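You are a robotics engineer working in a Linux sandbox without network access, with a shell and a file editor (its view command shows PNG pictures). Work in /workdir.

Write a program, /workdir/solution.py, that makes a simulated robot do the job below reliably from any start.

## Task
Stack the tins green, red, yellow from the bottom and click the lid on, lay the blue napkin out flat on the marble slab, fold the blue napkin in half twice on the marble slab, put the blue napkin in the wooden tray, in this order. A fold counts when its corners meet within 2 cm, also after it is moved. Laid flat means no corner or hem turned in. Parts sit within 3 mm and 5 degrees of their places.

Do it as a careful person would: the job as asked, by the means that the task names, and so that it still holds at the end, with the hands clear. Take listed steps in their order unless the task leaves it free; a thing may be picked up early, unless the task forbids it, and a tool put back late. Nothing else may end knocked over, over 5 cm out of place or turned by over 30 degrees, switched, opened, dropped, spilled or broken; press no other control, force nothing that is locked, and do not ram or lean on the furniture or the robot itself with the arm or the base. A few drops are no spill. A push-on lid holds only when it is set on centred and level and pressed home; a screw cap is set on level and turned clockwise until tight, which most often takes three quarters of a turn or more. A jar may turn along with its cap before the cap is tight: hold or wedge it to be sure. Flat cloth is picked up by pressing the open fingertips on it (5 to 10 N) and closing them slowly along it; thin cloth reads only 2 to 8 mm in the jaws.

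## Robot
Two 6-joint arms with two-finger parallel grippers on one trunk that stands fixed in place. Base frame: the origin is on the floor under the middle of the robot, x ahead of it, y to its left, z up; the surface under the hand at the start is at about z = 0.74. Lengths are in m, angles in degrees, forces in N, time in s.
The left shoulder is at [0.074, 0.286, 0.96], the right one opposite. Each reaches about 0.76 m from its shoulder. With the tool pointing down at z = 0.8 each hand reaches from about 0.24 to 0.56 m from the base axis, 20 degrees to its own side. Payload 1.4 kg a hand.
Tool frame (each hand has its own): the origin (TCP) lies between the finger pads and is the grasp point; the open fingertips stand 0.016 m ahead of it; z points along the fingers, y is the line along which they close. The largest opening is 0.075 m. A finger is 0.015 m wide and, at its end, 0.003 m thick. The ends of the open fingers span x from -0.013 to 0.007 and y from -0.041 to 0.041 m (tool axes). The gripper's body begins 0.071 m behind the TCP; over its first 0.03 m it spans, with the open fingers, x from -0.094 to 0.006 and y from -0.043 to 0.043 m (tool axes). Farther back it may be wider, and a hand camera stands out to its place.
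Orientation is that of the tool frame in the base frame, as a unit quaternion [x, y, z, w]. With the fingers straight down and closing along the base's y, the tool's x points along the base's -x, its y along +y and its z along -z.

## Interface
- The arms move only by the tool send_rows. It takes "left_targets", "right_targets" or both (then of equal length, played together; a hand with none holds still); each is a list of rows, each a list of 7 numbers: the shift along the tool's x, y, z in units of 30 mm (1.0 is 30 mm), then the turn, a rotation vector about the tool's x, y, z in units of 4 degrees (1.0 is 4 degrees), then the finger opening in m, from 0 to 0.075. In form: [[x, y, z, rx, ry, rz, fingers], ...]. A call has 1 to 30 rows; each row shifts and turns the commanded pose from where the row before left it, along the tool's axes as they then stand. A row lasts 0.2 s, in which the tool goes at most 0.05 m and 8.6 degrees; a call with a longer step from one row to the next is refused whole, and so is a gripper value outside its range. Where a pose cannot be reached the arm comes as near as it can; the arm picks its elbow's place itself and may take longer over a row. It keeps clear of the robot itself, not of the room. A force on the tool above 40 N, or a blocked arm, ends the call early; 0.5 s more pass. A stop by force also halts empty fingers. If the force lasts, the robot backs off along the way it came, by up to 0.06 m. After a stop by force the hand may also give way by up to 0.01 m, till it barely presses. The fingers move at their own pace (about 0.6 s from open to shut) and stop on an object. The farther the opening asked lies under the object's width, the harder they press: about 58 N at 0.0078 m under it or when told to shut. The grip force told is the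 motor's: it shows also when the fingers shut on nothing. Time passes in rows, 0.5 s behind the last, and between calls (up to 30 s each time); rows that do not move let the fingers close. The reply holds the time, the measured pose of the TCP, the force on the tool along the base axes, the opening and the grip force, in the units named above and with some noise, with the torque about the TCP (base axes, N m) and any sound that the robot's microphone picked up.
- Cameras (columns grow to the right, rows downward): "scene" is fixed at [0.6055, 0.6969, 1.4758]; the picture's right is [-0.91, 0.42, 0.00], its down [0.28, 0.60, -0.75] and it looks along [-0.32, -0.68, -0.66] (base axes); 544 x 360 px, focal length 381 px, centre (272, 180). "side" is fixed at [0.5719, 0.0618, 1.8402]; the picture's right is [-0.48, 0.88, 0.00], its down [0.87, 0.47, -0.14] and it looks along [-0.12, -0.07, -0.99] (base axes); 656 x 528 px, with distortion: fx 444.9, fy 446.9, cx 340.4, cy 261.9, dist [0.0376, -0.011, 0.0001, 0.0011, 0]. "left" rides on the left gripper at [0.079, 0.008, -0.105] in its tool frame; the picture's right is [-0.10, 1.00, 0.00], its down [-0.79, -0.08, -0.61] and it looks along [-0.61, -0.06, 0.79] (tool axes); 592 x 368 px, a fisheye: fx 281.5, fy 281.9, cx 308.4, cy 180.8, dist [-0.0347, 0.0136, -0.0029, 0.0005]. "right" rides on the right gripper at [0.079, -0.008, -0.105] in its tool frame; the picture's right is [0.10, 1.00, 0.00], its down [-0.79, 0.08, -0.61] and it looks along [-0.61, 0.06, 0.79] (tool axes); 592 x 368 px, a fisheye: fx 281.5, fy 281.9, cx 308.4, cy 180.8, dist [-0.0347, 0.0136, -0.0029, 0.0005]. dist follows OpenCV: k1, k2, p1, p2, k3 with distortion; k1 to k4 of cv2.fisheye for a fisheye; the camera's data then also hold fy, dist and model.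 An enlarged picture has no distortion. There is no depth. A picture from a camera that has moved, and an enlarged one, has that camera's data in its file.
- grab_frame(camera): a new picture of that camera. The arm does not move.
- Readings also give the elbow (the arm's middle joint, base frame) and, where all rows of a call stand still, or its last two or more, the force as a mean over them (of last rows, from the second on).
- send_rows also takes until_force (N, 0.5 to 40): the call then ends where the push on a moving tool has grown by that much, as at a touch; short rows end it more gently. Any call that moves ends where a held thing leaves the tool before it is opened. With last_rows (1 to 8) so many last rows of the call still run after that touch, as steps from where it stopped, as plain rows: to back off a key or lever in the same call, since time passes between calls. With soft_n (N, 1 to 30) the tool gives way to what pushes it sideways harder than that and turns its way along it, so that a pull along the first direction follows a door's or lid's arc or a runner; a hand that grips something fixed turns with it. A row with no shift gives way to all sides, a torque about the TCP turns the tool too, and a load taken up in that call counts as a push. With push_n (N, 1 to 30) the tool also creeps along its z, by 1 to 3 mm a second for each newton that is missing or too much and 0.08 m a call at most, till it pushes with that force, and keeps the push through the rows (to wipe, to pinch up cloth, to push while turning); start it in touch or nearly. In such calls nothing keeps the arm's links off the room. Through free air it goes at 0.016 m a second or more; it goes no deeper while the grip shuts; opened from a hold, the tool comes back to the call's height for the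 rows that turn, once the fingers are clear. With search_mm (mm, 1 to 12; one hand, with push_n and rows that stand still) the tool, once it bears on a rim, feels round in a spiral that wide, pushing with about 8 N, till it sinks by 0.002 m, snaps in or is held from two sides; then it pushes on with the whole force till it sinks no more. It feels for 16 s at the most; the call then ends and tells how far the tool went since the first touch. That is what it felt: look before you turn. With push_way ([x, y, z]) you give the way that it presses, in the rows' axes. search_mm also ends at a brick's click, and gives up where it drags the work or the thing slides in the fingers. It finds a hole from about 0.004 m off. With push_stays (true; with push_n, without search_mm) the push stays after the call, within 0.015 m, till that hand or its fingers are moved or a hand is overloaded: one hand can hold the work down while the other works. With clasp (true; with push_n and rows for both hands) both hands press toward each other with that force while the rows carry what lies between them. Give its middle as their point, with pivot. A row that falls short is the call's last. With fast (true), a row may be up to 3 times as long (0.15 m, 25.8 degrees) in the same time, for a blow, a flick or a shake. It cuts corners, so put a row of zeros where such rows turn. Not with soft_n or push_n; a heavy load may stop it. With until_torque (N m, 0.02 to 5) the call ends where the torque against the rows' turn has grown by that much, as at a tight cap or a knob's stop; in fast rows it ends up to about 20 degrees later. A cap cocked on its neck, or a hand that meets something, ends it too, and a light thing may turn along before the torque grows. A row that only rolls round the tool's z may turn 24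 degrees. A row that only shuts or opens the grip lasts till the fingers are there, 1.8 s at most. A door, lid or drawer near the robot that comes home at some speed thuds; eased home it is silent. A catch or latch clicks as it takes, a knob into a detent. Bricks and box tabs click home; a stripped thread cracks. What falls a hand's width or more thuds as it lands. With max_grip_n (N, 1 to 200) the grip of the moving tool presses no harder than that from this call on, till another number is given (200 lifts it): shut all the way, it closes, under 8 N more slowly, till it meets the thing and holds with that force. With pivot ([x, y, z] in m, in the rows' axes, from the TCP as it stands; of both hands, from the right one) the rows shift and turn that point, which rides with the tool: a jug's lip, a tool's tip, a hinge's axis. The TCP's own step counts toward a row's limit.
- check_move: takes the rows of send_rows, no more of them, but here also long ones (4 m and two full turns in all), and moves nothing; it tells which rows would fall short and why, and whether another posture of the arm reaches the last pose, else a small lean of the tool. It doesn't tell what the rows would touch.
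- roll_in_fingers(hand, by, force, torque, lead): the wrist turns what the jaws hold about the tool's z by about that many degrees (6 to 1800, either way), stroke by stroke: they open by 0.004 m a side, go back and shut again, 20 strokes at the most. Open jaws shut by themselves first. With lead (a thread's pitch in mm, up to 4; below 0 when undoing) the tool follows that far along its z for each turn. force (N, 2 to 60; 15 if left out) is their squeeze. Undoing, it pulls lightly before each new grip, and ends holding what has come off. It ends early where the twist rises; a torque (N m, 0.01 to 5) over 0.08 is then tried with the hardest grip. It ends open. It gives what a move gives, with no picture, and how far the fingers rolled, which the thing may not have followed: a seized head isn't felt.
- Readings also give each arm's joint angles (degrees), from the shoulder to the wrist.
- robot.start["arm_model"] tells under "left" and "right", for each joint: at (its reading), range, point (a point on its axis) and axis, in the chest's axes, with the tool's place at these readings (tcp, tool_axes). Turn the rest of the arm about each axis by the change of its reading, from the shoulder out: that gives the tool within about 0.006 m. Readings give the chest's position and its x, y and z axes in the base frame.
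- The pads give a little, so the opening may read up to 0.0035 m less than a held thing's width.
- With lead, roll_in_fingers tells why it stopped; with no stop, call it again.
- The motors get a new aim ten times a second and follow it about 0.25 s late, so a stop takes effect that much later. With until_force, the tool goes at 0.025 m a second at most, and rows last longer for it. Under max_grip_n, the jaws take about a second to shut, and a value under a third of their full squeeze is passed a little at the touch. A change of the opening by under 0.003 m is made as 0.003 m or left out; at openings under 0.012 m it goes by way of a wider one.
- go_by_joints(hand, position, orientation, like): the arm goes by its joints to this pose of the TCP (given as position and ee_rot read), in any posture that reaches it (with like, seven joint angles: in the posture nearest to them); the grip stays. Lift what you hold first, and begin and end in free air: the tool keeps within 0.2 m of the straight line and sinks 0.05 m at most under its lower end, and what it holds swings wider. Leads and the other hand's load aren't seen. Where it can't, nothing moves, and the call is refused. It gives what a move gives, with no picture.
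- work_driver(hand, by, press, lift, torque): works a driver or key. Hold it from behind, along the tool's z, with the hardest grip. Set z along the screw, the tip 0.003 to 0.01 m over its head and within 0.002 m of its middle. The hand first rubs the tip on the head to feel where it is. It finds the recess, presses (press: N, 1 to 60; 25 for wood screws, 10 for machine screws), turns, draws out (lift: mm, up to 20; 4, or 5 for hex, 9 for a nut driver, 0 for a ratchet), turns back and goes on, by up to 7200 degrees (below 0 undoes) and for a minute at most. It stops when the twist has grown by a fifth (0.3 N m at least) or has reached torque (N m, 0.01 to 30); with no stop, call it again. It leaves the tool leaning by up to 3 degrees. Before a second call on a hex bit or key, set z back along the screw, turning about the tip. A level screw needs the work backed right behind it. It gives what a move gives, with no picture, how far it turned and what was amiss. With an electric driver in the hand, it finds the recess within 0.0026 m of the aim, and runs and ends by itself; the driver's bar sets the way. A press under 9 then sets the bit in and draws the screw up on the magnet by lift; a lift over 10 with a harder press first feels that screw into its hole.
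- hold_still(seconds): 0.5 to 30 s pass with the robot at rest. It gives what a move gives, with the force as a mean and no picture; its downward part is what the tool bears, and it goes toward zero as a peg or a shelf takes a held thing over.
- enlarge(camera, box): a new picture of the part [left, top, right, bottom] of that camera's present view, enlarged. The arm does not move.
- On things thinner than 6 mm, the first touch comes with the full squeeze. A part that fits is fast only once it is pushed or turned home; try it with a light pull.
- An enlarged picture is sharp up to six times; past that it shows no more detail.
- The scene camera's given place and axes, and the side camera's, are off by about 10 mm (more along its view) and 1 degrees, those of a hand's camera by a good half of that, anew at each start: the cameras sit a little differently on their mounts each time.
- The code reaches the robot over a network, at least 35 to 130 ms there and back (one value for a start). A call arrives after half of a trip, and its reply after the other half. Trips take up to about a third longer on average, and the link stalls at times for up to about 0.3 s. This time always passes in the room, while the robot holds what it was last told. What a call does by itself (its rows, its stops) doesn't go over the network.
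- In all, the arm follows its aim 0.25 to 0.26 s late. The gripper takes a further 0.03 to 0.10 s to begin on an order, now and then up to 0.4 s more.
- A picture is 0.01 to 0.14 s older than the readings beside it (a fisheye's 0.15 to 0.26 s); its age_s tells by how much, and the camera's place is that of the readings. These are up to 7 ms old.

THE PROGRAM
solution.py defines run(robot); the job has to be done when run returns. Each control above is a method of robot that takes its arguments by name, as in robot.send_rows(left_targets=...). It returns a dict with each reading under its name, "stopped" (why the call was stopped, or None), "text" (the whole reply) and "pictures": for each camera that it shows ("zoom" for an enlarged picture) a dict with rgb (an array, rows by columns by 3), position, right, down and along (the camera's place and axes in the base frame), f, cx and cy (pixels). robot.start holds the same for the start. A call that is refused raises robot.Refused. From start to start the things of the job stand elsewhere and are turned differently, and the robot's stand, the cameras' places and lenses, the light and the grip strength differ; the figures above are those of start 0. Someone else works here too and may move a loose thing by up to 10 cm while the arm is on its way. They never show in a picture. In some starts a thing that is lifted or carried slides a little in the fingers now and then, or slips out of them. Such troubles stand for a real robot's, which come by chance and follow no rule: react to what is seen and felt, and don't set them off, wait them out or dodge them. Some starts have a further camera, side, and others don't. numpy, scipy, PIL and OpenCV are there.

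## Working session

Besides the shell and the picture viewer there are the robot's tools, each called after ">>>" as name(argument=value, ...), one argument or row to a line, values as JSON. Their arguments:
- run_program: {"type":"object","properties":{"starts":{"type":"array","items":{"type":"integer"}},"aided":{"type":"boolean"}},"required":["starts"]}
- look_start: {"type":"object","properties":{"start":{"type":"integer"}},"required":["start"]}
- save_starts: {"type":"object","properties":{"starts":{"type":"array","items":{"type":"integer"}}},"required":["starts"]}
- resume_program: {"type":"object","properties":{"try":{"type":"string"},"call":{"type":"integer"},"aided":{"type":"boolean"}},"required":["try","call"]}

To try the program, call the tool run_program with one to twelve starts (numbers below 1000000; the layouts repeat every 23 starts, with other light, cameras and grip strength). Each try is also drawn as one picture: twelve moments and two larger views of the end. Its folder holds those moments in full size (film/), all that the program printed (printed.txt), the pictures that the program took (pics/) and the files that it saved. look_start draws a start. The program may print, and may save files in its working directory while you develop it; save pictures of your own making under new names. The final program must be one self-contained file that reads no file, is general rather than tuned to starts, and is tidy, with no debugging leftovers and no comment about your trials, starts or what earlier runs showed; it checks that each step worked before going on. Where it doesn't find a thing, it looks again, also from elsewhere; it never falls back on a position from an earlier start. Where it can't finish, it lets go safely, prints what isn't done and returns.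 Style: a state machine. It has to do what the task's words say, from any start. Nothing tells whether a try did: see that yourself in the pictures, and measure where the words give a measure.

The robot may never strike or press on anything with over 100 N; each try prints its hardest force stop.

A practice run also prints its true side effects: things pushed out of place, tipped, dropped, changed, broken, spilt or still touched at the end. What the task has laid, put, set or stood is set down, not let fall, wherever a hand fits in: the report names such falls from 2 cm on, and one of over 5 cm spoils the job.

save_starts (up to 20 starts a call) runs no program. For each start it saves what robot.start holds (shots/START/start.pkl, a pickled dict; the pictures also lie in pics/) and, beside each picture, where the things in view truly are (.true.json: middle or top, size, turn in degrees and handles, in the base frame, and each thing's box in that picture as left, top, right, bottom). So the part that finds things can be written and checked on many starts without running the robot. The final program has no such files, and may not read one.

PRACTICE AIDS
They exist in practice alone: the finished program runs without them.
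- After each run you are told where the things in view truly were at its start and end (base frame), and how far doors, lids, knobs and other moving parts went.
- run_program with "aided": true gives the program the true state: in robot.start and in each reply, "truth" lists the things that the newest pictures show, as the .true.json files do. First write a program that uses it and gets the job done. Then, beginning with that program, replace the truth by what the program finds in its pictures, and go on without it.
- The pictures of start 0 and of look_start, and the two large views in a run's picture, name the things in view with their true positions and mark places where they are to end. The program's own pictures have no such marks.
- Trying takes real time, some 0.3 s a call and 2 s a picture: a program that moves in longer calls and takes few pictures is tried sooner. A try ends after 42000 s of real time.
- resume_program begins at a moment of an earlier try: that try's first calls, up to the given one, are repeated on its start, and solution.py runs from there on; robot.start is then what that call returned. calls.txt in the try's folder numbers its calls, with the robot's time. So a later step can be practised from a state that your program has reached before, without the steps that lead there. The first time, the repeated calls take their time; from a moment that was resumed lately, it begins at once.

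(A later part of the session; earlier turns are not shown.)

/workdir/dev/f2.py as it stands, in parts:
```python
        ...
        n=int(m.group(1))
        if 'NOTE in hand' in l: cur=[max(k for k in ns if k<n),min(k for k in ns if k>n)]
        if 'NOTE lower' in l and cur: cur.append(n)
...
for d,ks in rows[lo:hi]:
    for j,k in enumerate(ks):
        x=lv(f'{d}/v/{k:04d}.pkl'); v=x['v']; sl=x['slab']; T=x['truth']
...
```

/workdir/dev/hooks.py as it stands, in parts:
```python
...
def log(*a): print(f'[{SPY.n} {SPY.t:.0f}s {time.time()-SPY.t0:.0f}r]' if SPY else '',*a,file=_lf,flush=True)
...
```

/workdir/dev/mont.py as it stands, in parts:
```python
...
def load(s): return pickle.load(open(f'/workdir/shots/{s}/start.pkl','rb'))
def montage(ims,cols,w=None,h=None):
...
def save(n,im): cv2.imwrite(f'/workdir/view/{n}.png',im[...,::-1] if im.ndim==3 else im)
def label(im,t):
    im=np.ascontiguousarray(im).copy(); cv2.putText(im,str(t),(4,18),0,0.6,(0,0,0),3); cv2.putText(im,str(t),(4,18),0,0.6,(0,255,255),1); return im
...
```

View /workdir/view/v.png

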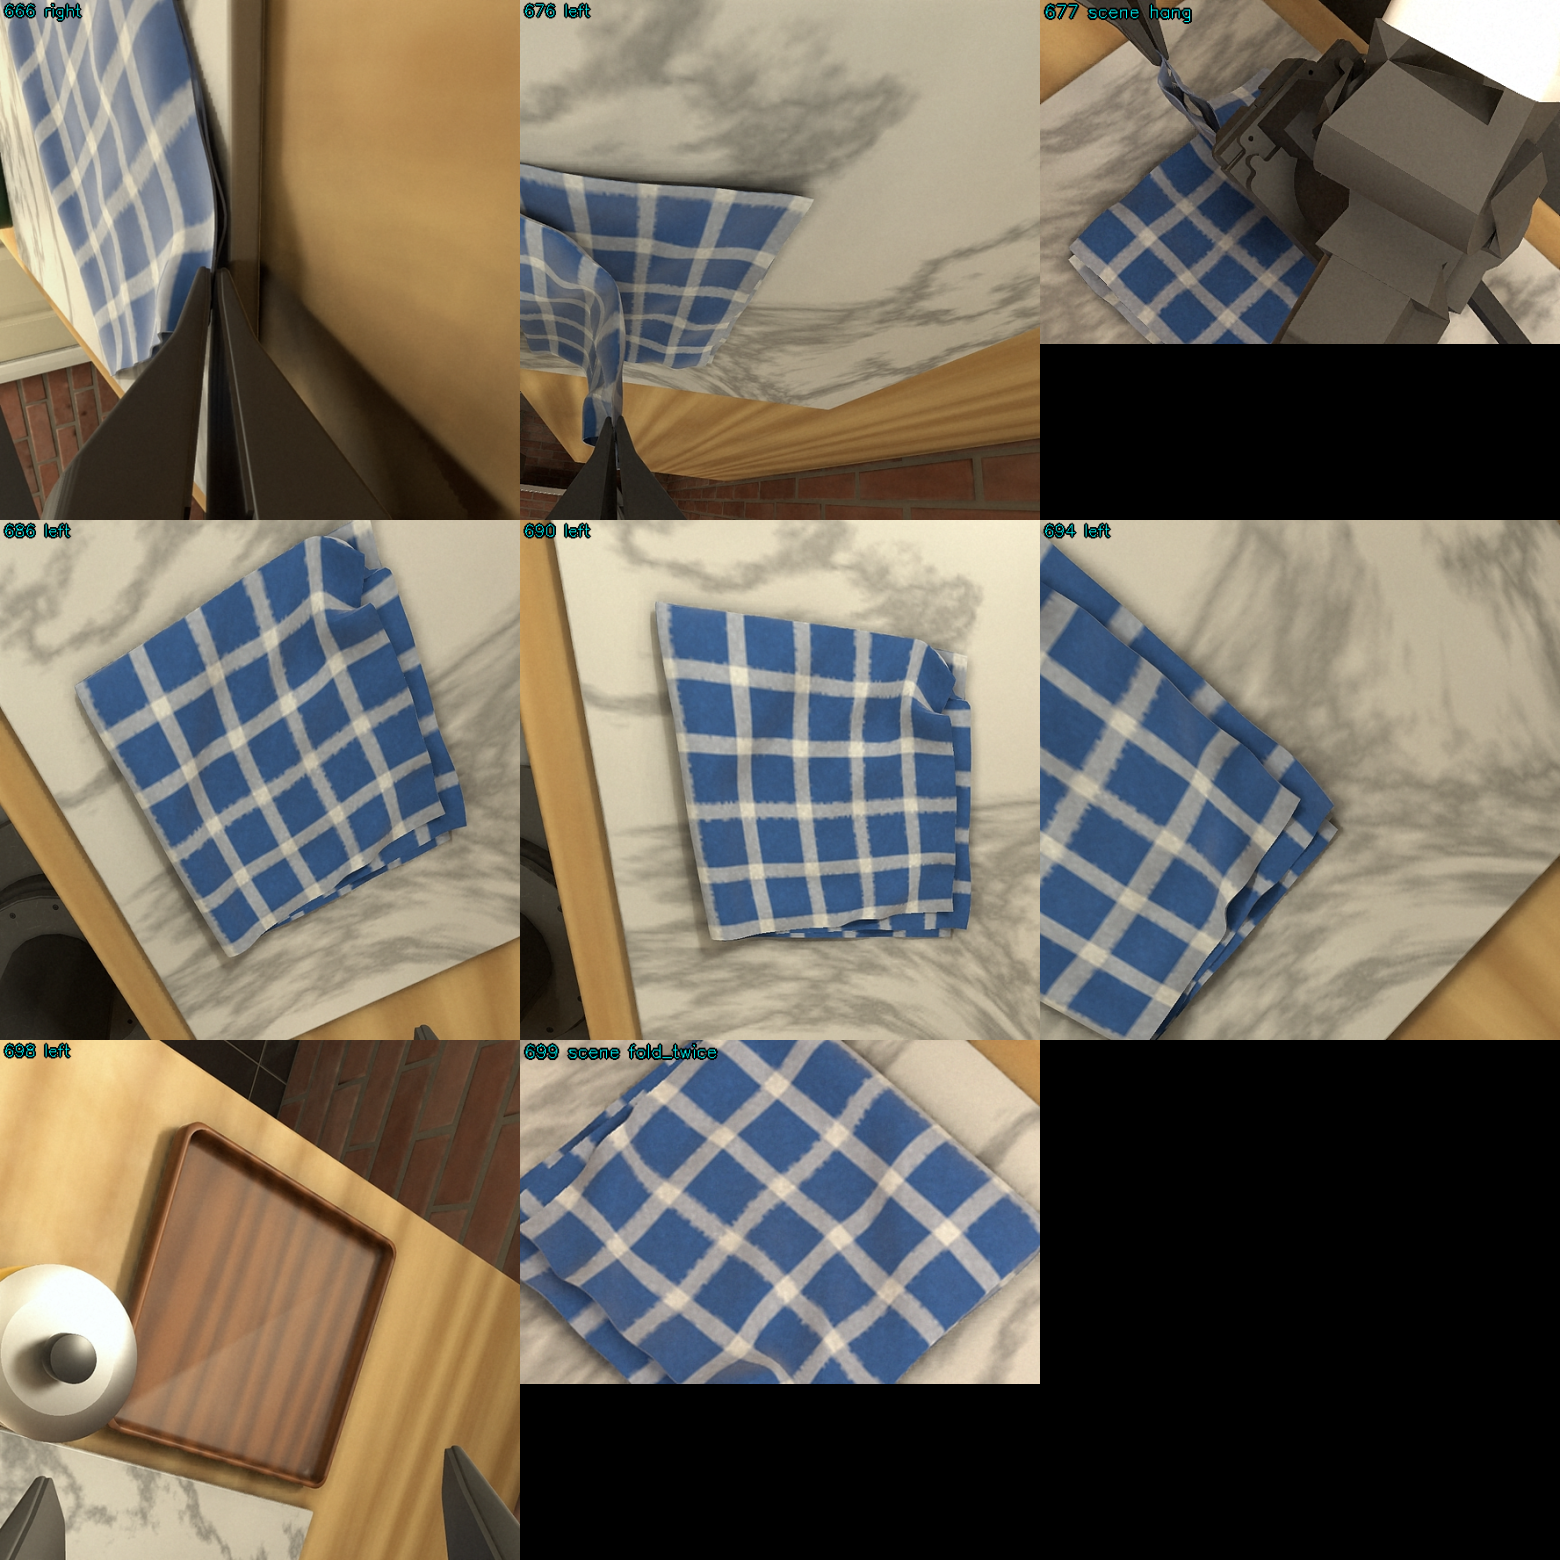

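```bash
cd /workdir/dev && sed -i "s/cur=\[max(k for k in ns if k<n),/cur=[max(k for k in ns if k<n)-1,/; s/    for j,k in enumerate(ks):/    for j,k in enumerate(ks):\n        while not os.path.exists(f'{d}\/v\/{k:04d}.pkl'): k-=1/" f2.py && python3 f2.py 221 0 5
```

```text
18
```

View /workdir/view/v.png

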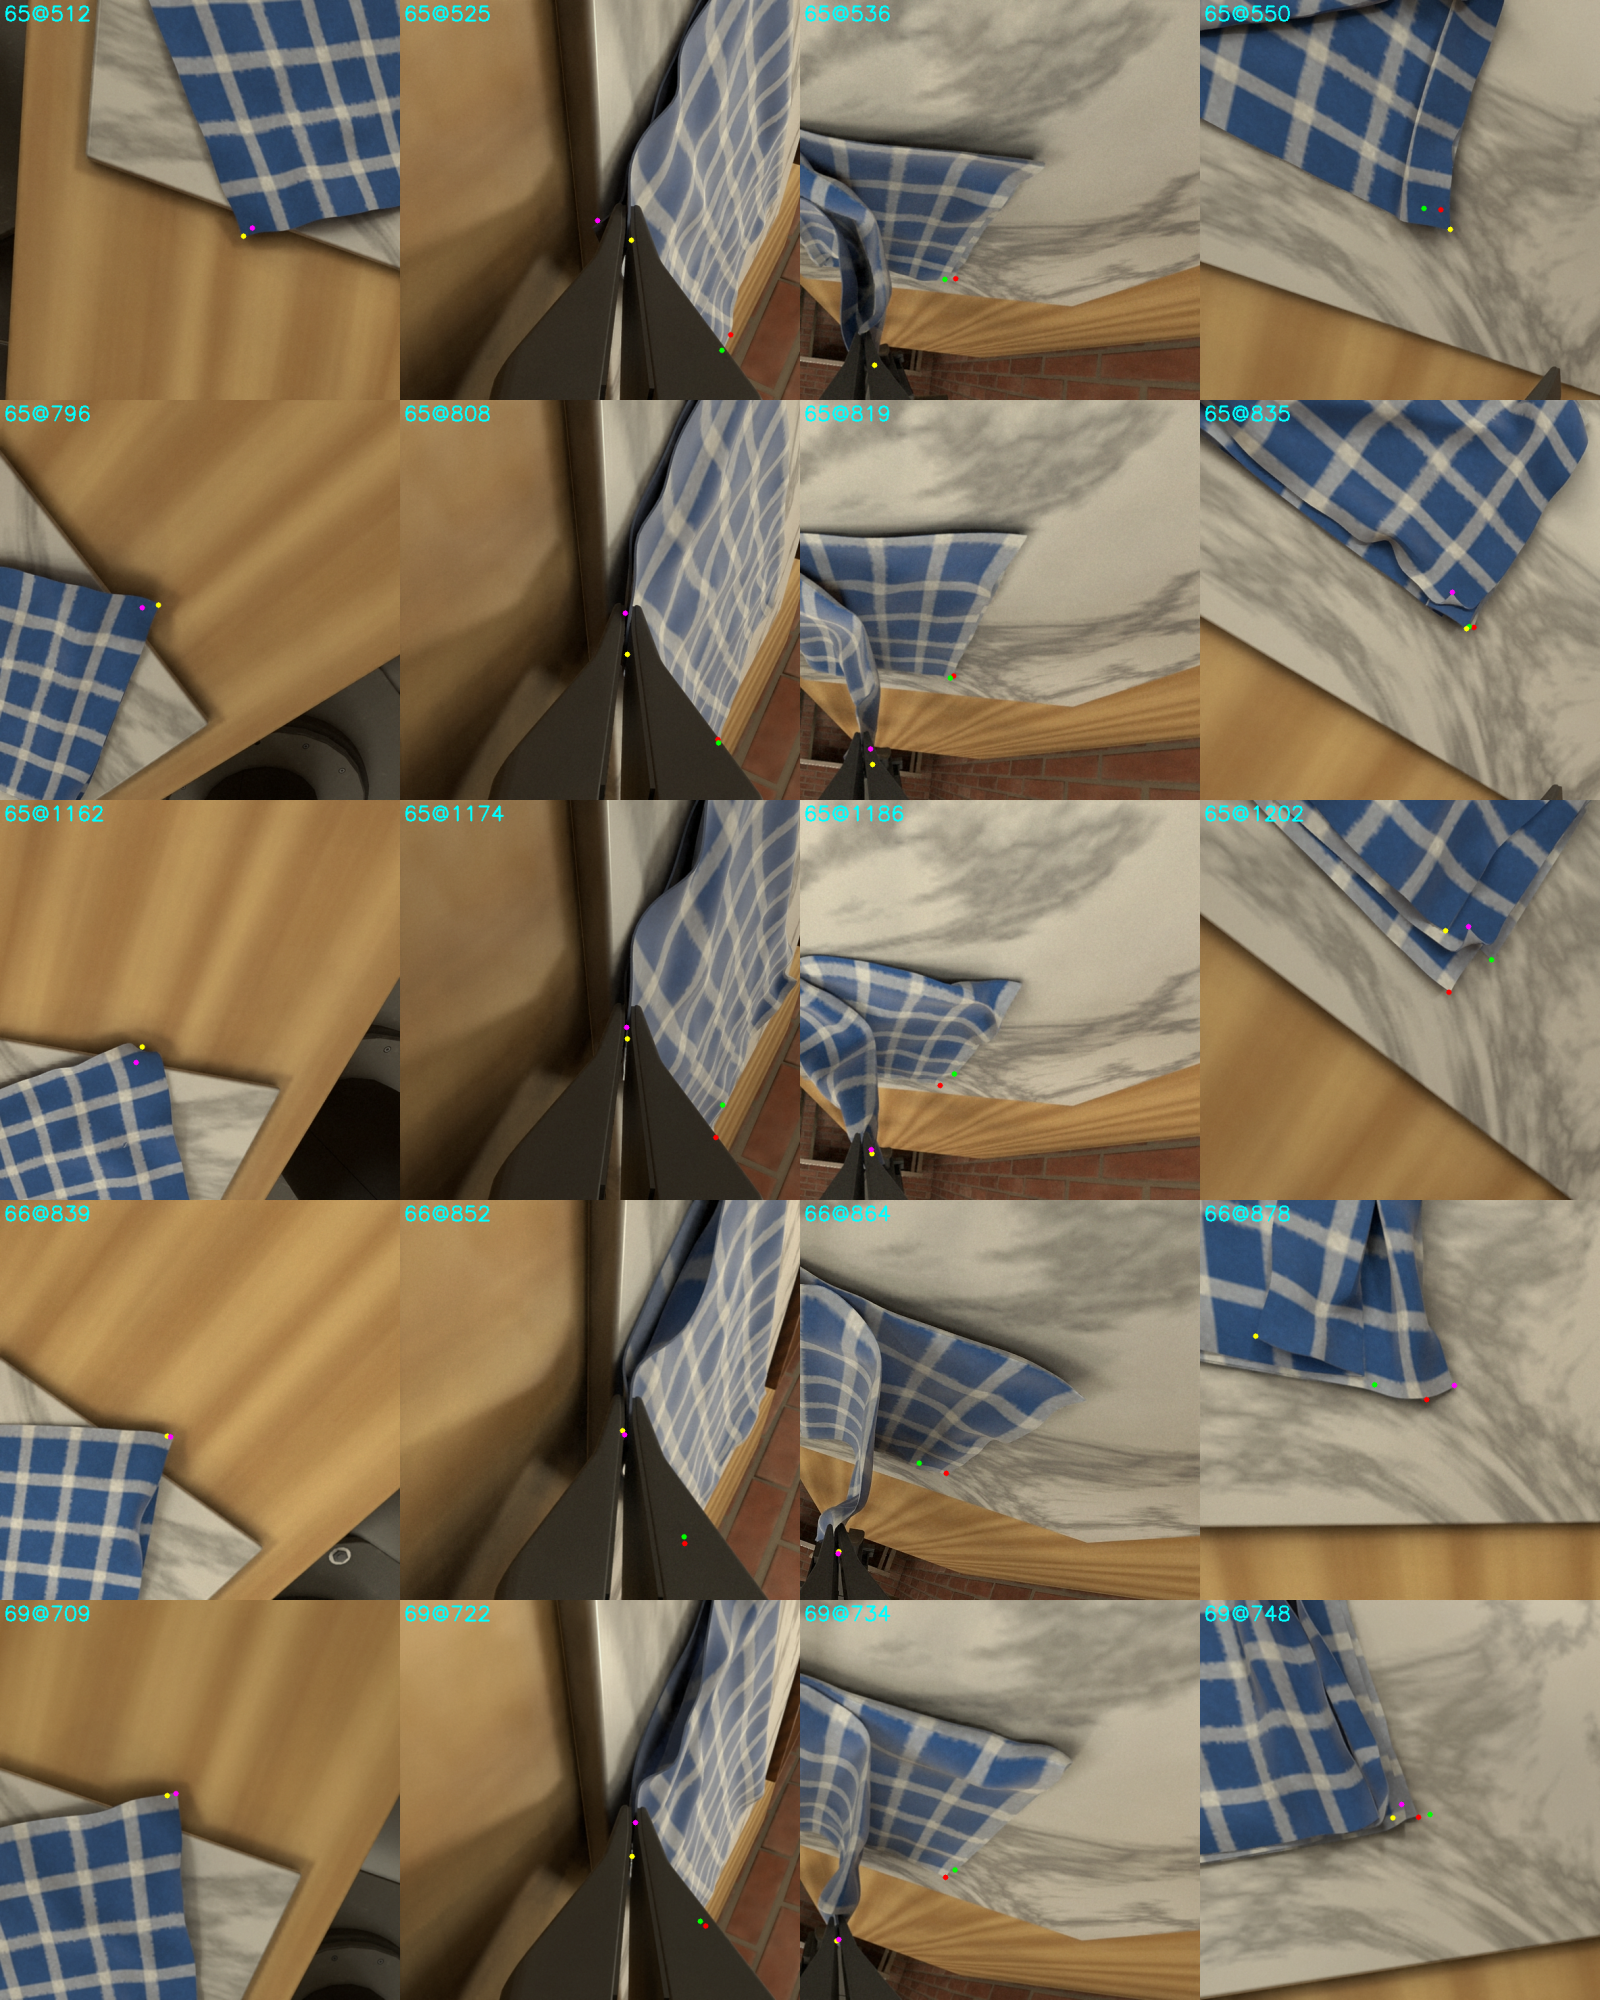

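```bash
cd /workdir/dev && cat > f3.py <<'E'
from lib import *
# usage: f3.py RUN who half cols size : plan pictures after a step with true corners
ims=[]; h=int(sys.argv[3]); sel=slice(*[int(x) for x in sys.argv[6].split(':')]) if len(sys.argv)>6 else slice(None)
for f in [f for f in sorted(glob.glob(f'/workdir/runs/{sys.argv[1]}*/n/*.pkl')) if pickle.load(open(f,'rb'))['who'] in sys.argv[2].split(',')][sel]:
    d=pickle.load(open(f,'rb')); im=cv2.imdecode(d['im'],1).copy(); o=d['centre'][:2]-0.3
    for i,p in enumerate(d['true'] if d['true'] is not None else []): cv2.circle(im,tuple(((p[:2]-o)*1e3).astype(int).tolist()),max(2,h//45),[(255,0,0),(0,255,0),(255,255,0),(255,0,255)][i],-1)
    c=((d['c'][:2]-o)*1e3).astype(int); im=np.pad(im,((h,h),(h,h),(0,0)))[c[1]:c[1]+2*h,c[0]:c[0]+2*h].transpose(1,0,2)[::-1,::-1]
    s=int(sys.argv[5]); ims.append(label(cv2.resize(im,(s,s),interpolation=cv2.INTER_AREA if s<2*h else cv2.INTER_CUBIC),f.split('start')[1].split('/')[0]+'@'+str(d['n'])+(' '+d['who'][:6] if ',' in sys.argv[2] else '')))
print(len(ims)); save('v',montage(ims,int(sys.argv[4])))
E
python3 f3.py 221 fold_twice 125 6 300
```

```text
18
```

View /workdir/view/v.png

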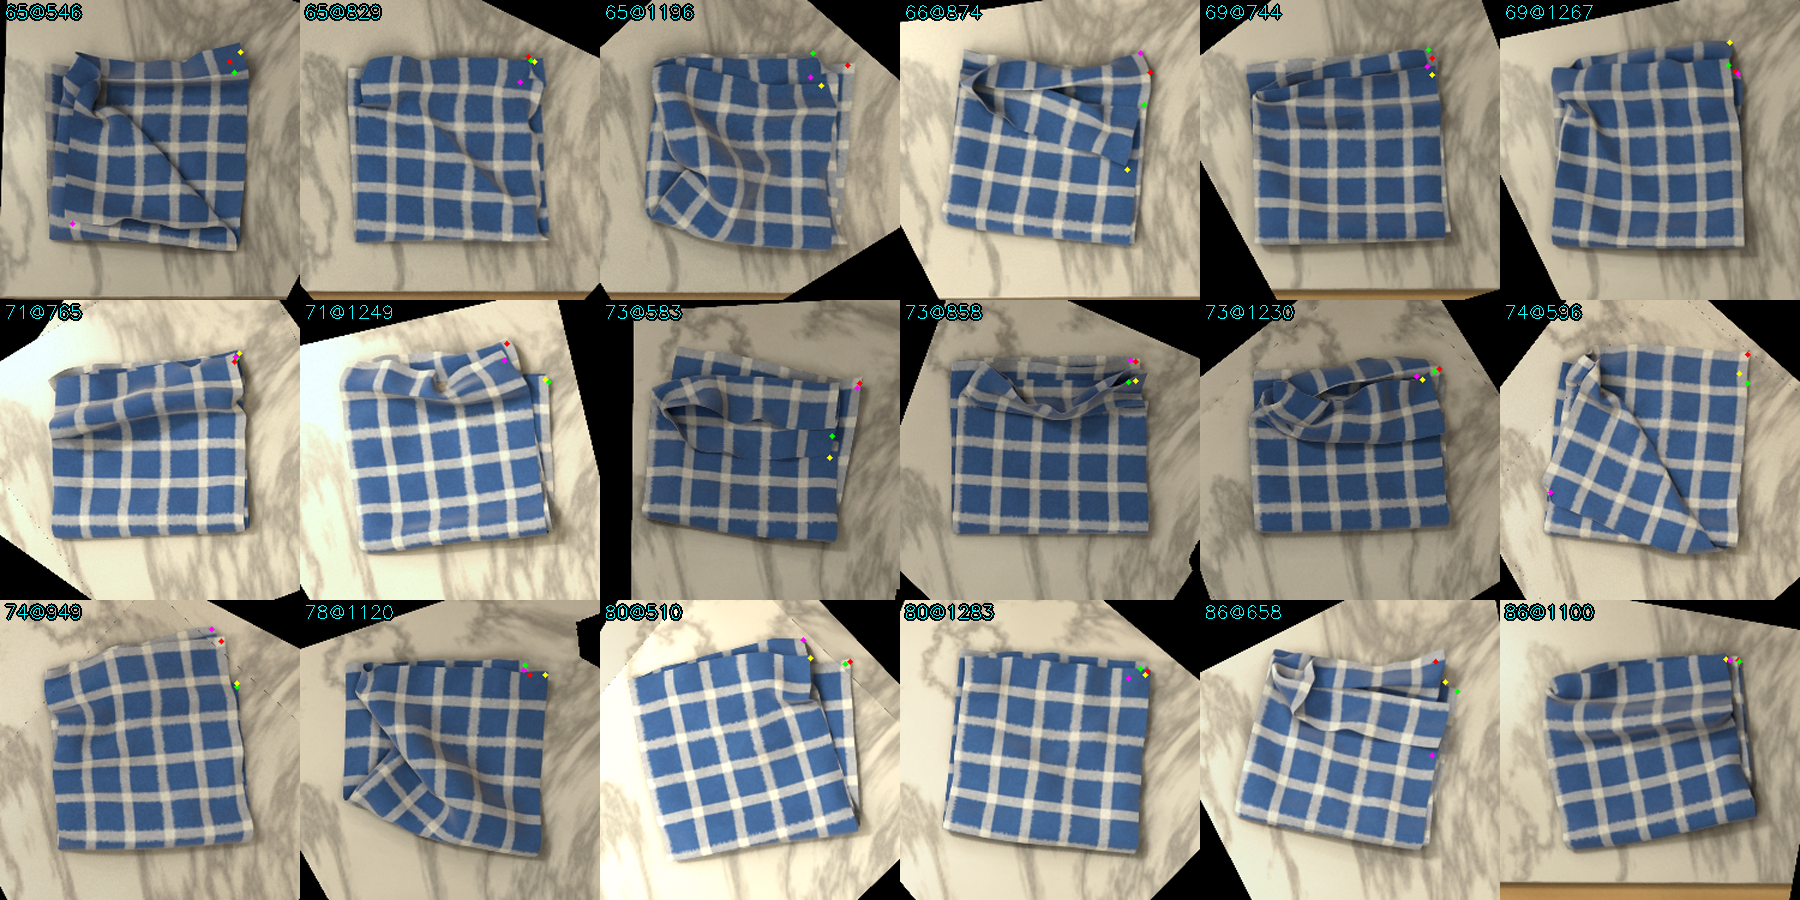

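```bash
cd /workdir/dev && cat > tm.py <<'E'
import sys,glob,re,collections
T=collections.defaultdict(list); N=collections.defaultdict(collections.Counter)
for d in sorted(glob.glob(f'/workdir/runs/{sys.argv[1]}*')):
    st='calibrate'; t0=0
    for l in open(d+'/log.txt'):
        m=re.match(r'\[(\d+) (\d+)s (\d+)r\] STATE -> (.*)',l)
        if m: T[st].append(int(m[3])-t0); N[st][m[4]]+=1; t0=int(m[3]); st=m[4]
for k,v in sorted(T.items(),key=lambda kv:-sum(kv[1])): print(f'{k:15s} n={len(v):3d} mean={sum(v)//len(v):4d} total={sum(v):6d}',dict(N[k].most_common(5)))
E
python3 tm.py 221; python3 f3.py 221_start81 lay_flat,scrape,sweep,slide_to 200 7 260
```

```text
draw_out        n= 87 mean= 187 total= 16323 {'stretch': 75, 'find_napkin': 12}
stretch         n= 72 mean= 164 total= 11828 {'lay_flat': 36, 'draw_out': 33, 'find_napkin': 2, 'scrape': 1}
lay_flat        n= 47 mean= 153 total=  7200 {'scrape': 27, 'lay_flat': 5, 'draw_out': 4, 'smooth': 4, 'slide_to_board': 3}
scrape          n= 63 mean=  94 total=  5941 {'sweep': 29, 'slide_to_board': 12, 'smooth': 9, 'fold_once': 7, 'draw_out': 3}
fold_once       n= 23 mean= 222 total=  5112 {'slide_out': 18, 'draw_out': 3, 'find_napkin': 2}
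fold_twice      n= 19 mean= 206 total=  3930 {'draw_out': 12, 'line_up': 6, 'find_napkin': 1}
move_part       n= 59 mean=  51 total=  3033 {'move_part': 42, 'find_napkin': 12, 'find_parts': 5}
slide_out       n= 43 mean=  63 total=  2710 {'slide_out': 24, 'fold_twice': 19}
smooth          n= 36 mean=  58 total=  2120 {'smooth': 14, 'fold_once': 10, 'slide_to_mat': 4, 'find_napkin': 4, 'scrape': 2}
sweep           n= 39 mean=  47 total=  1850 {'scrape': 32, 'smooth': 5, 'slide_to_board': 1, 'slide_to_mat': 1}
calibrate       n= 12 mean= 106 total=  1283 {'find_parts': 12}
slide_to_board  n= 15 mean=  45 total=   675 {'sweep': 7, 'smooth': 2, 'lay_flat': 2, 'scrape': 2, 'draw_out': 1}
put_away        n=  5 mean= 107 total=   539 {'finish': 4, 'fetch': 1}
line_up         n=  6 mean=  85 total=   512 {'put_away': 5, 'find_napkin': 1}
slide_to_mat    n=  9 mean=  49 total=   443 {'fold_once': 6, 'sweep': 2, 'scrape': 1}
find_napkin     n= 40 mean=  10 total=   411 {'draw_out': 32, 'slide_to_mat': 2, 'smooth': 2, 'lay_flat': 1, 'fetch': 1}
fetch           n=  2 mean= 170 total=   340 {'find_napkin': 2}
finish          n=  4 mean=  80 total=   323 {'find_napkin': 3, 'done': 1}
find_parts      n= 17 mean=  17 total=   290 {'move_part': 17}
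21
```

View /workdir/view/v.png

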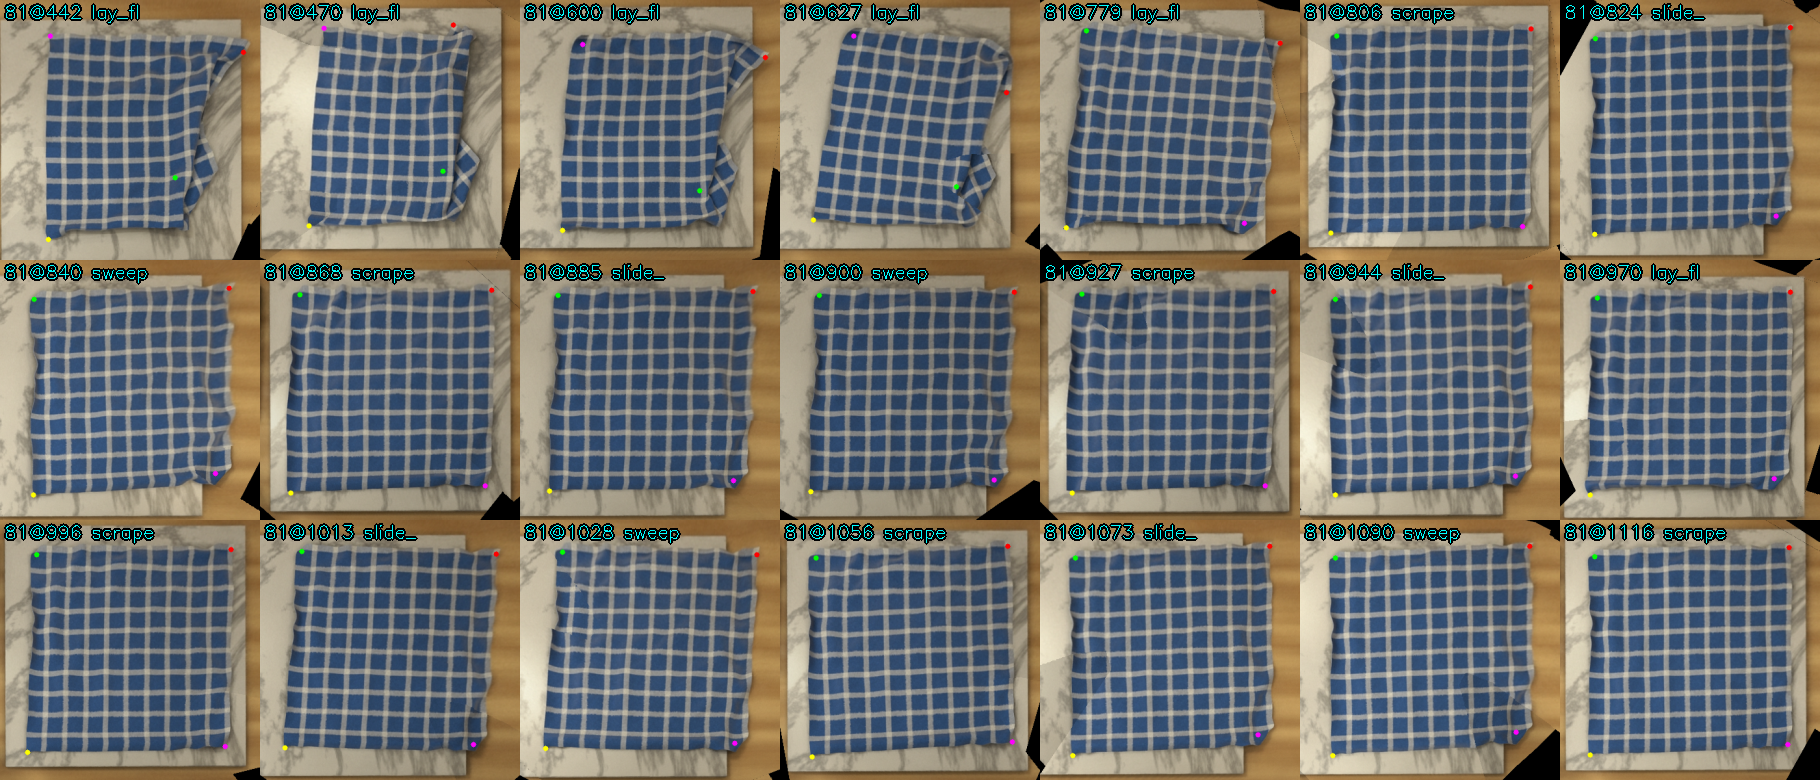

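```bash
cd /workdir && for d in runs/221_*; do grep -h "NOTE result\|NOTE flat" $d/log.txt | sed -E "s/^\[([0-9]+) [^]]*\]/${d: -2}@\1/; s/NOTE //; s/, /,/g; s/ at .*//" | cut -c1-140; done; cd dev; python3 f3.py 221_start76 lay_flat,scrape,sweep,slide_to 200 9 200
```

```text
65@382 flat sides [307,311,306,302] [311,308,299,312] diag [428,439] [433,437] z [9,1,1,1] top 14 open 0.94 share 1.004
65@433 result left [14,-4,-1] right [3,-7,0] top 15 est 2 sides [154,308,156,317]
65@667 flat sides [310,312,309,309] [312,314,313,312] diag [437,439] [440,445] z [10,5,4,1] top 10 open 0.97 share 1.033
65@723 result left [3,0,3] right [1,-8,9] top 18 est 5 sides [154,308,155,322]
65@1028 flat sides [291,299,307,298] [306,314,309,306] diag [431,414] [438,435] z [1,1,10,1] top 10 open 0.95 share 1.017
65@1095 result left [24,-1,4] right [-7,6,2] top 24 est 2 sides [149,310,157,318]
66@746 flat sides [314,317,313,289] [317,313,313,305] diag [444,427] [445,437] z [1,1,2,1] top 12 open 0.97 share 1.03
66@798 result left [3,28,-1] right [0,-2,0] top 15 est 3 sides [153,313,151,326]
69@605 flat sides [315,313,311,314] [313,312,315,315] diag [441,446] [443,445] z [1,1,8,1] top 9 open 0.97 share 1.036
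69@664 result left [2,-3,9] right [0,-5,0] top 18 est 3 sides [149,315,147,313]
69@1137 flat sides [310,308,309,315] [313,313,314,317] diag [438,441] [445,443] z [1,1,1,6] top 12 open 0.96 share 1.029
69@1191 result left [-2,-1,1] right [7,1,0] top 21 est 1 sides [146,310,157,315]
71@626 flat sides [310,313,313,307] [310,312,314,310] diag [441,438] [443,438] z [1,1,1,7] top 8 open 0.96 share 1.017
71@683 result left [-1,7,1] right [3,1,0] top 20 est 1 sides [161,313,147,317]
71@1055 flat sides [306,311,308,305] [306,305,310,306] diag [432,438] [431,436] z [4,10,3,1] top 13 open 0.96 share 1.009
71@1103 result left [2,0,3] right [4,-2,15] top 20 est 4 sides [156,307,151,324]
73@445 flat sides [315,313,304,304] [311,313,304,312] diag [441,433] [440,436] z [1,1,4,1] top 11 open 0.96 share 1.028
73@497 result left [3,7,3] right [1,4,1] top 15 est 4 sides [146,312,157,316]
73@724 flat sides [315,310,302,306] [311,309,303,315] diag [438,434] [436,439] z [1,1,2,1] top 12 open 0.97 share 1.019
73@774 result left [5,0,3] right [1,3,0] top 17 est 4 sides [152,310,147,316]
73@1086 flat sides [308,298,306,306] [314,322,311,309] diag [443,417] [447,441] z [1,17,1,13] top 17 open 0.97 share 1.042
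73@1140 result left [3,5,0] right [-5,21,16] top 20 est 4 sides [146,315,155,315]
74@435 flat sides [308,308,314,312] [308,307,313,312] diag [438,441] [439,437] z [2,1,1,1] top 8 open 0.97 share 1.022
74@485 result left [4,-4,0] right [5,-3,1] top 16 est 3 sides [156,313,148,314]
74@818 flat sides [302,299,306,306] [315,306,308,313] diag [435,423] [439,439] z [1,9,1,4] top 13 open 0.95 share 1.016
74@863 result left [1,3,1] right [-10,11,9] top 12 est 4 sides [149,308,153,321]
76@391 flat sides [310,315,310,309] [311,314,310,308] diag [438,441] [438,441] z [1,6,1,1] top 9 open 0.98 share 1.024
78@996 flat sides [304,312,289,305] [306,317,298,306] diag [432,423] [437,431] z [1,9,1,1] top 15 open 0.94 share 0.999
78@1043 result left [11,5,-2] right [-12,2,9] top 29 est 15 sides [142,309,155,317]
78@1415 flat sides [295,277,303,311] [312,308,304,313] diag [423,415] [436,439] z [1,21,12,1] top 21 open 0.95 share 1.018
78@1467 result left [-7,-20,16] right [-15,13,16] top 21 est 9999 sides [145,314,143,308]
80@372 flat sides [311,309,309,311] [310,317,314,309] diag [443,434] [441,443] z [1,8,2,4] top 8 open 0.98 share 1.037
80@423 result left [2,4,2] right [-1,5,9] top 12 est 2 sides [158,315,150,315]
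80@967 flat sides [310,312,297,308] [308,315,309,316] diag [444,423] [446,437] z [3,1,1,1] top 10 open 0.97 share 1.028
80@1146 flat sides [304,313,296,307] [303,315,310,321] diag [443,419] [447,436] z [2,1,1,1] top 10 open 0.98 share 1.026
80@1207 result left [17,8,2] right [-4,3,1] top 13 est 9 sides [159,313,154,323]
86@515 flat sides [310,313,313,314] [322,317,310,313] diag [445,440] [445,447] z [1,14,1,3] top 14 open 0.99 share 1.043
86@566 result left [10,-4,0] right [-2,-3,13] top 15 est 7 sides [147,313,151,324]
86@965 flat sides [312,307,316,314] [318,315,316,315] diag [441,443] [446,447] z [1,1,8,1] top 9 open 0.97 share 1.039
86@1025 result left [0,-1,8] right [2,10,-4] top 23 est 7 sides [144,310,156,318]
87@698 flat sides [308,304,308,277] [309,310,307,296] diag [438,408] [439,425] z [2,19,1,1] top 19 open 0.94 share 1.005
87@747 result left [3,25,-9] right [-6,13,18] top 34 est 9999 sides [151,309,153,317]
87@1060 flat sides [294,305,307,299] [305,310,312,301] diag [417,434] [429,440] z [1,11,13,5] top 15 open 0.94 share 1.005
87@1115 result left [-7,-8,17] right [10,0,14] top 30 est 9999 sides [155,301,152,323]
36
```

View /workdir/view/v.png

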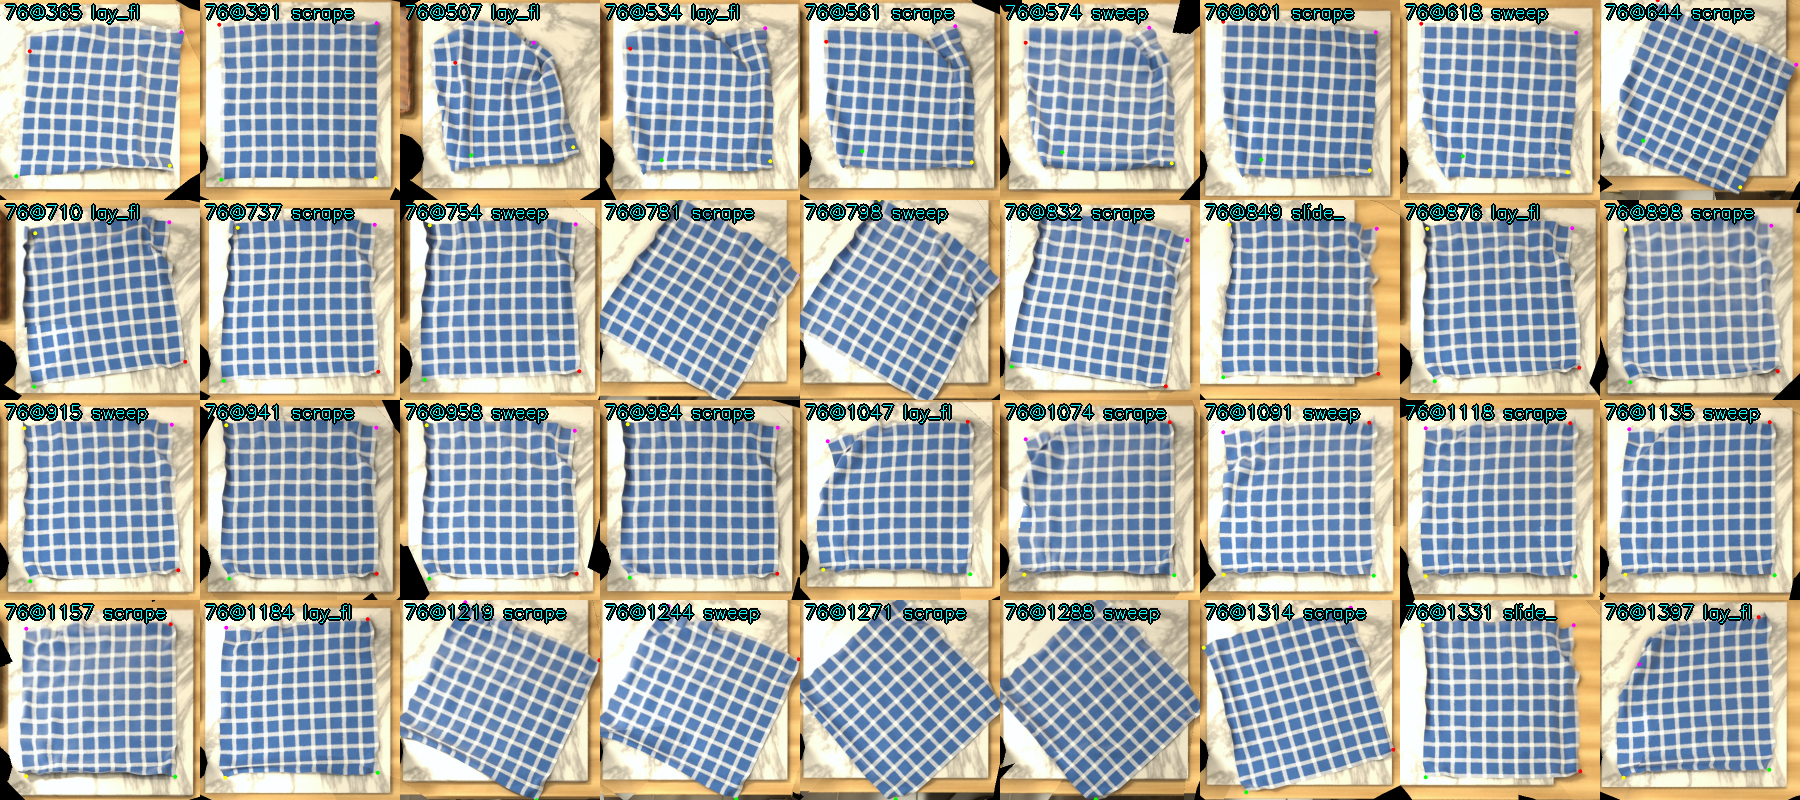

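```bash
cd /workdir && ls runs/150_*/ ; ls -t exp | head -40; ls -t dev | head -50 | tr '\n' ' '; ls; for r in $(seq 100 199); do d=$(ls -d runs/${r}_* | head -1); n=$(ls -d runs/${r}_* | wc -l); echo "$r($n) $(grep -h 'SPREAD fold_twice\|REL\|SPREAD f2\|SPREAD fold2' runs/${r}_*/log.txt | sed -E 's/^\[[^]]*\] //; s/\[\[.*\]\]//; s/ ref.*//; s/SPREAD //; s/REL //; s/, /,/g' | head -3| tr '\n' '|' | cut -c1-130)"; done | grep -v ') $'
```

```text
calls.txt
film
film.png
log.txt
pics
printed.txt
solution.py
v
loop.py
k.py
common.py
mid.py
two.py
z2.py
z1.py
loop1.py
full.py
j.py
i.py
h.py
p.py
g.py
f5.py
common4.py
f4.py
f3.py
f2.py
common3.py
f1.py
g3.py
g4.py
common2.py
g2.py
g1.py
s2.py
s1.py
w1.py
film.py
e1.py
d1.py
d8.py
d7.py
d6.py
d5.py
d4.py
d3.py
d2.py
t1.py
tm.py f3.py f2.py t_low.py clothhooks.py t_even.py t_tmp.py t_iron.py t_ridge.py f1c.py f1b.py f1.py t_edge.py t_f2.py kin.py ck.py v.py l.sh t_mid.py hooks.py t_sc.py q.sh t_m2.py t_f2d.py t_f2c.py t_f2b.py rem.py ff.py seq.py r.py jobhooks.py t_lane.py t.py t_f1c.py t_f1b.py t_f1.py t_fold.py t_cyc.py t_tips.py dry2.py dry.py ed.py n.py vv.py dry4.py dry3.py t_relief.py t_cloth.py lib.py t_tray.py __pycache__
dev
exp
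pics
runs
shots
solution.py
src
start0
view
100(1) pressed  max3 42 max2 31|0  max3 42 max2 32|1  max3 48 max2 39|
101(1) folded  max3 16 max2 14|
102(1) folded  max3 14 max2 9|
103(1) folded  max3 15 max2 12|
104(1) stroked  max3 27 max2 25|
105(1) 0  max3 18 max2 12|0.07  max3 18 max2 12|0.035  max3 20 max2 15|
106(1) start  max3 15 max2 12|
107(1) start  max3 15 max2 12|pinched  max3 18 max2 13|tray  max3 25 max2 22|
108(1) start  max3 15 max2 12|pinched  max3 19 max2 13|tray  max3 21 max2 17|
110(1) start  max3 21 max2 17|0.009 (0.03,0.03) [0,-10,0] [-1,0,-1] [1,-10,0]  max3 20 max2 13|0.006 (0.03,0.03) [0,-10,0] [-1,-2,0] [-1,
111(12) fold_twice [10,21]  top 19|fold_twice [9,10,4,18,8,12]  top 19|fold_twice [24,10]  top 18|
119(12) fold_twice [11,16,7,9,13,20]  top 21|fold_twice [21,15]  top 24|fold_twice [20,11]  top 24|
120(1) pinched  max3 414 max2 414|pinched  max3 274 max2 274|
121(1) flat  max3 437 max2 437|pinched  max3 422 max2 422|
122(1) flat  max3 437 max2 437|pinched  max3 421 max2 421|
123(1) flat  max3 437 max2 437|pinched  max3 399 max2 399|
125(1) pinched  max3 256 max2 256|folded  max3 18 max2 18|
126(1) pinched  max3 275 max2 275|folded  max3 49 max2 49|
128(1) pinched  max3 244 max2 244|folded  max3 23 max2 23|
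129(1) pinched  max3 242 max2 242|folded  max3 253 max2 253|
130(1) pinched  max3 274 max2 274|folded  max3 261 max2 261|
131(1) folded  max3 16 max2 15|
133(1) flat  max3 311 max2 311|pinched  max3 253 max2 253|folded  max3 21 max2 21|
134(1) flat  max3 311 max2 311|pinched  max3 280 max2 280|folded  max3 67 max2 67|
135(1) flat  max3 311 max2 311|pinched  max3 256 max2 256|folded  max3 19 max2 19|
136(1) before  max3 16 max2 15|pinched  max3 14 max2 13|carried  max3 16 max2 16|
137(1) before  max3 16 max2 15|pinched  max3 19 max2 11|carried  max3 238 max2 237|
138(1) before  max3 16 max2 15|pinched  max3 16 max2 14|carried  max3 122 max2 122|
140(1) fold_twice [7,11,7,7,7,5]  top 32|
141(1) laid  max3 27 max2 26|
142(1) laid  max3 24 max2 17|
143(1) flat  max3 312 max2 312|pinched  max3 255 max2 255|hang  max3 23 max2 17|
144(1) flat  max3 312 max2 312|pinched  max3 254 max2 254|hang  max3 23 max2 21|
145(1) flat  max3 312 max2 312|pinched  max3 279 max2 279|hang  max3 36 max2 32|
146(1) flat  max3 312 max2 312|pinched  max3 278 max2 278|hang  max3 195 max2 195|
147(1) before  max3 18 max2 18|pinched  max3 18 max2 18|in tray  max3 16 max2 16|
148(1) before  max3 16 max2 15|pinched  max3 16 max2 15|in tray  max3 16 max2 16|
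149(1) fold_twice [126,34]  top 48|
152(1) fold_twice [13,10,30,5,42,39]  top 29|
153(1) fold_twice [38,5]  top 24|fold_twice [15,21,19,17,33,31]  top 28|
154(1) hang  max3 347 max2 82|
155(12) fold_twice [15,11,49,5,52,53]  top 26|fold_twice [99,83,33,69,83,50]  top 28|fold_twice [25,33,21,14,7,21]  top 27|
156(1) hang  max3 217 max2 156|down  max3 42 max2 37|released  max3 29 max2 26|
157(1) hang  max3 234 max2 192|down  max3 78 max2 69|released  max3 14 max2 13|
158(1) down  max3 43 max2 40|released  max3 19 max2 18|end  max3 19 max2 19|
159(1) down  max3 27 max2 25|released  max3 22 max2 22|end  max3 24 max2 23|
160(1) down  max3 53 max2 53|released  max3 31 max2 31|
161(1) down  max3 76 max2 76|released  max3 94 max2 94|end  max3 91 max2 91|
162(1) turned  max3 313 max2 313|hang  max3 241 max2 241|down  max3 121 max2 120|
163(1) slid  max3 311 max2 311|hang  max3 277 max2 227|down  max3 66 max2 55|
165(1) turned  max3 314 max2 313|down  max3 53 max2 51|released  max3 63 max2 62|
166(1) start  max3 63 max2 62|swept  max3 54 max2 53|swept  max3 25 max2 22|
167(1) hang  max3 276 max2 233|hover  max3 121 max2 84|down  max3 49 max2 37|
168(1) hang  max3 311 max2 117|half  max3 138 max2 123|over  max3 128 max2 126|
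169(1) hang  max3 290 max2 28|half  max3 184 max2 116|over  max3 97 max2 60|
170(1) hang  max3 298 max2 123|half  max3 265 max2 234|over  max3 167 max2 154|
172(1) pinched  max3 266 max2 266|hang  max3 53 max2 45|down  max3 47 max2 47|
176(1) hang  max3 302 max2 74|half 0.06 0.03  max3 205 max2 146|half 0.1 0.03  max3 209 max2 151|
177(1) hang  max3 314 max2 34|half 0.06 0.03  max3 193 max2 125|half 0.1 0.03  max3 211 max2 145|
178(1) hang  max3 312 max2 24|half  max3 222 max2 131|hang  max3 312 max2 26|
179(1) table  max3 284 max2 36|slab  max3 274 max2 55|table  max3 256 max2 119|
180(1) hang  max3 322 max2 22|half  max3 237 max2 107|down  max3 46 max2 41|
181(1) hang  max3 194 max2 163|down  max3 46 max2 41|released  max3 20 max2 17|
182(1) fold_twice [7,10]  top 36|
183(1) down  max3 58 max2 51|fold_twice [6,56,55,53,52,6]  top 26|
184(1) down  max3 58 max2 51|s  max3 55 max2 45|s  max3 42 max2 39|
185(1) s  max3 51 max2 29|s  max3 23 max2 15|s  max3 55 max2 54|
186(1) hang  max3 82 max2 69|down  max3 70 max2 70|end  max3 72 max2 72|
187(1) hang  max3 171 max2 164|down  max3 157 max2 157|end  max3 158 max2 158|
188(1) tent  max3 295 max2 295|
189(1) fold_twice [7,6]  top 12|fold_twice [7,6]  top 12|fold_twice [7,6]  top 12|
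190(1) down  max3 209 max2 208|fold_twice [6,21,24]  top 32|
192(1) down  max3 78 max2 67|fold_twice [6,24,28,28,27,25]  top 26|
193(1) down  max3 39 max2 28|fold_twice [5,8,9,8,8,12]  top 18|
194(1) fold_twice [6,5]  top 12|
196(1) fold_twice [4,10,9,8,7,8]  top 18|
```

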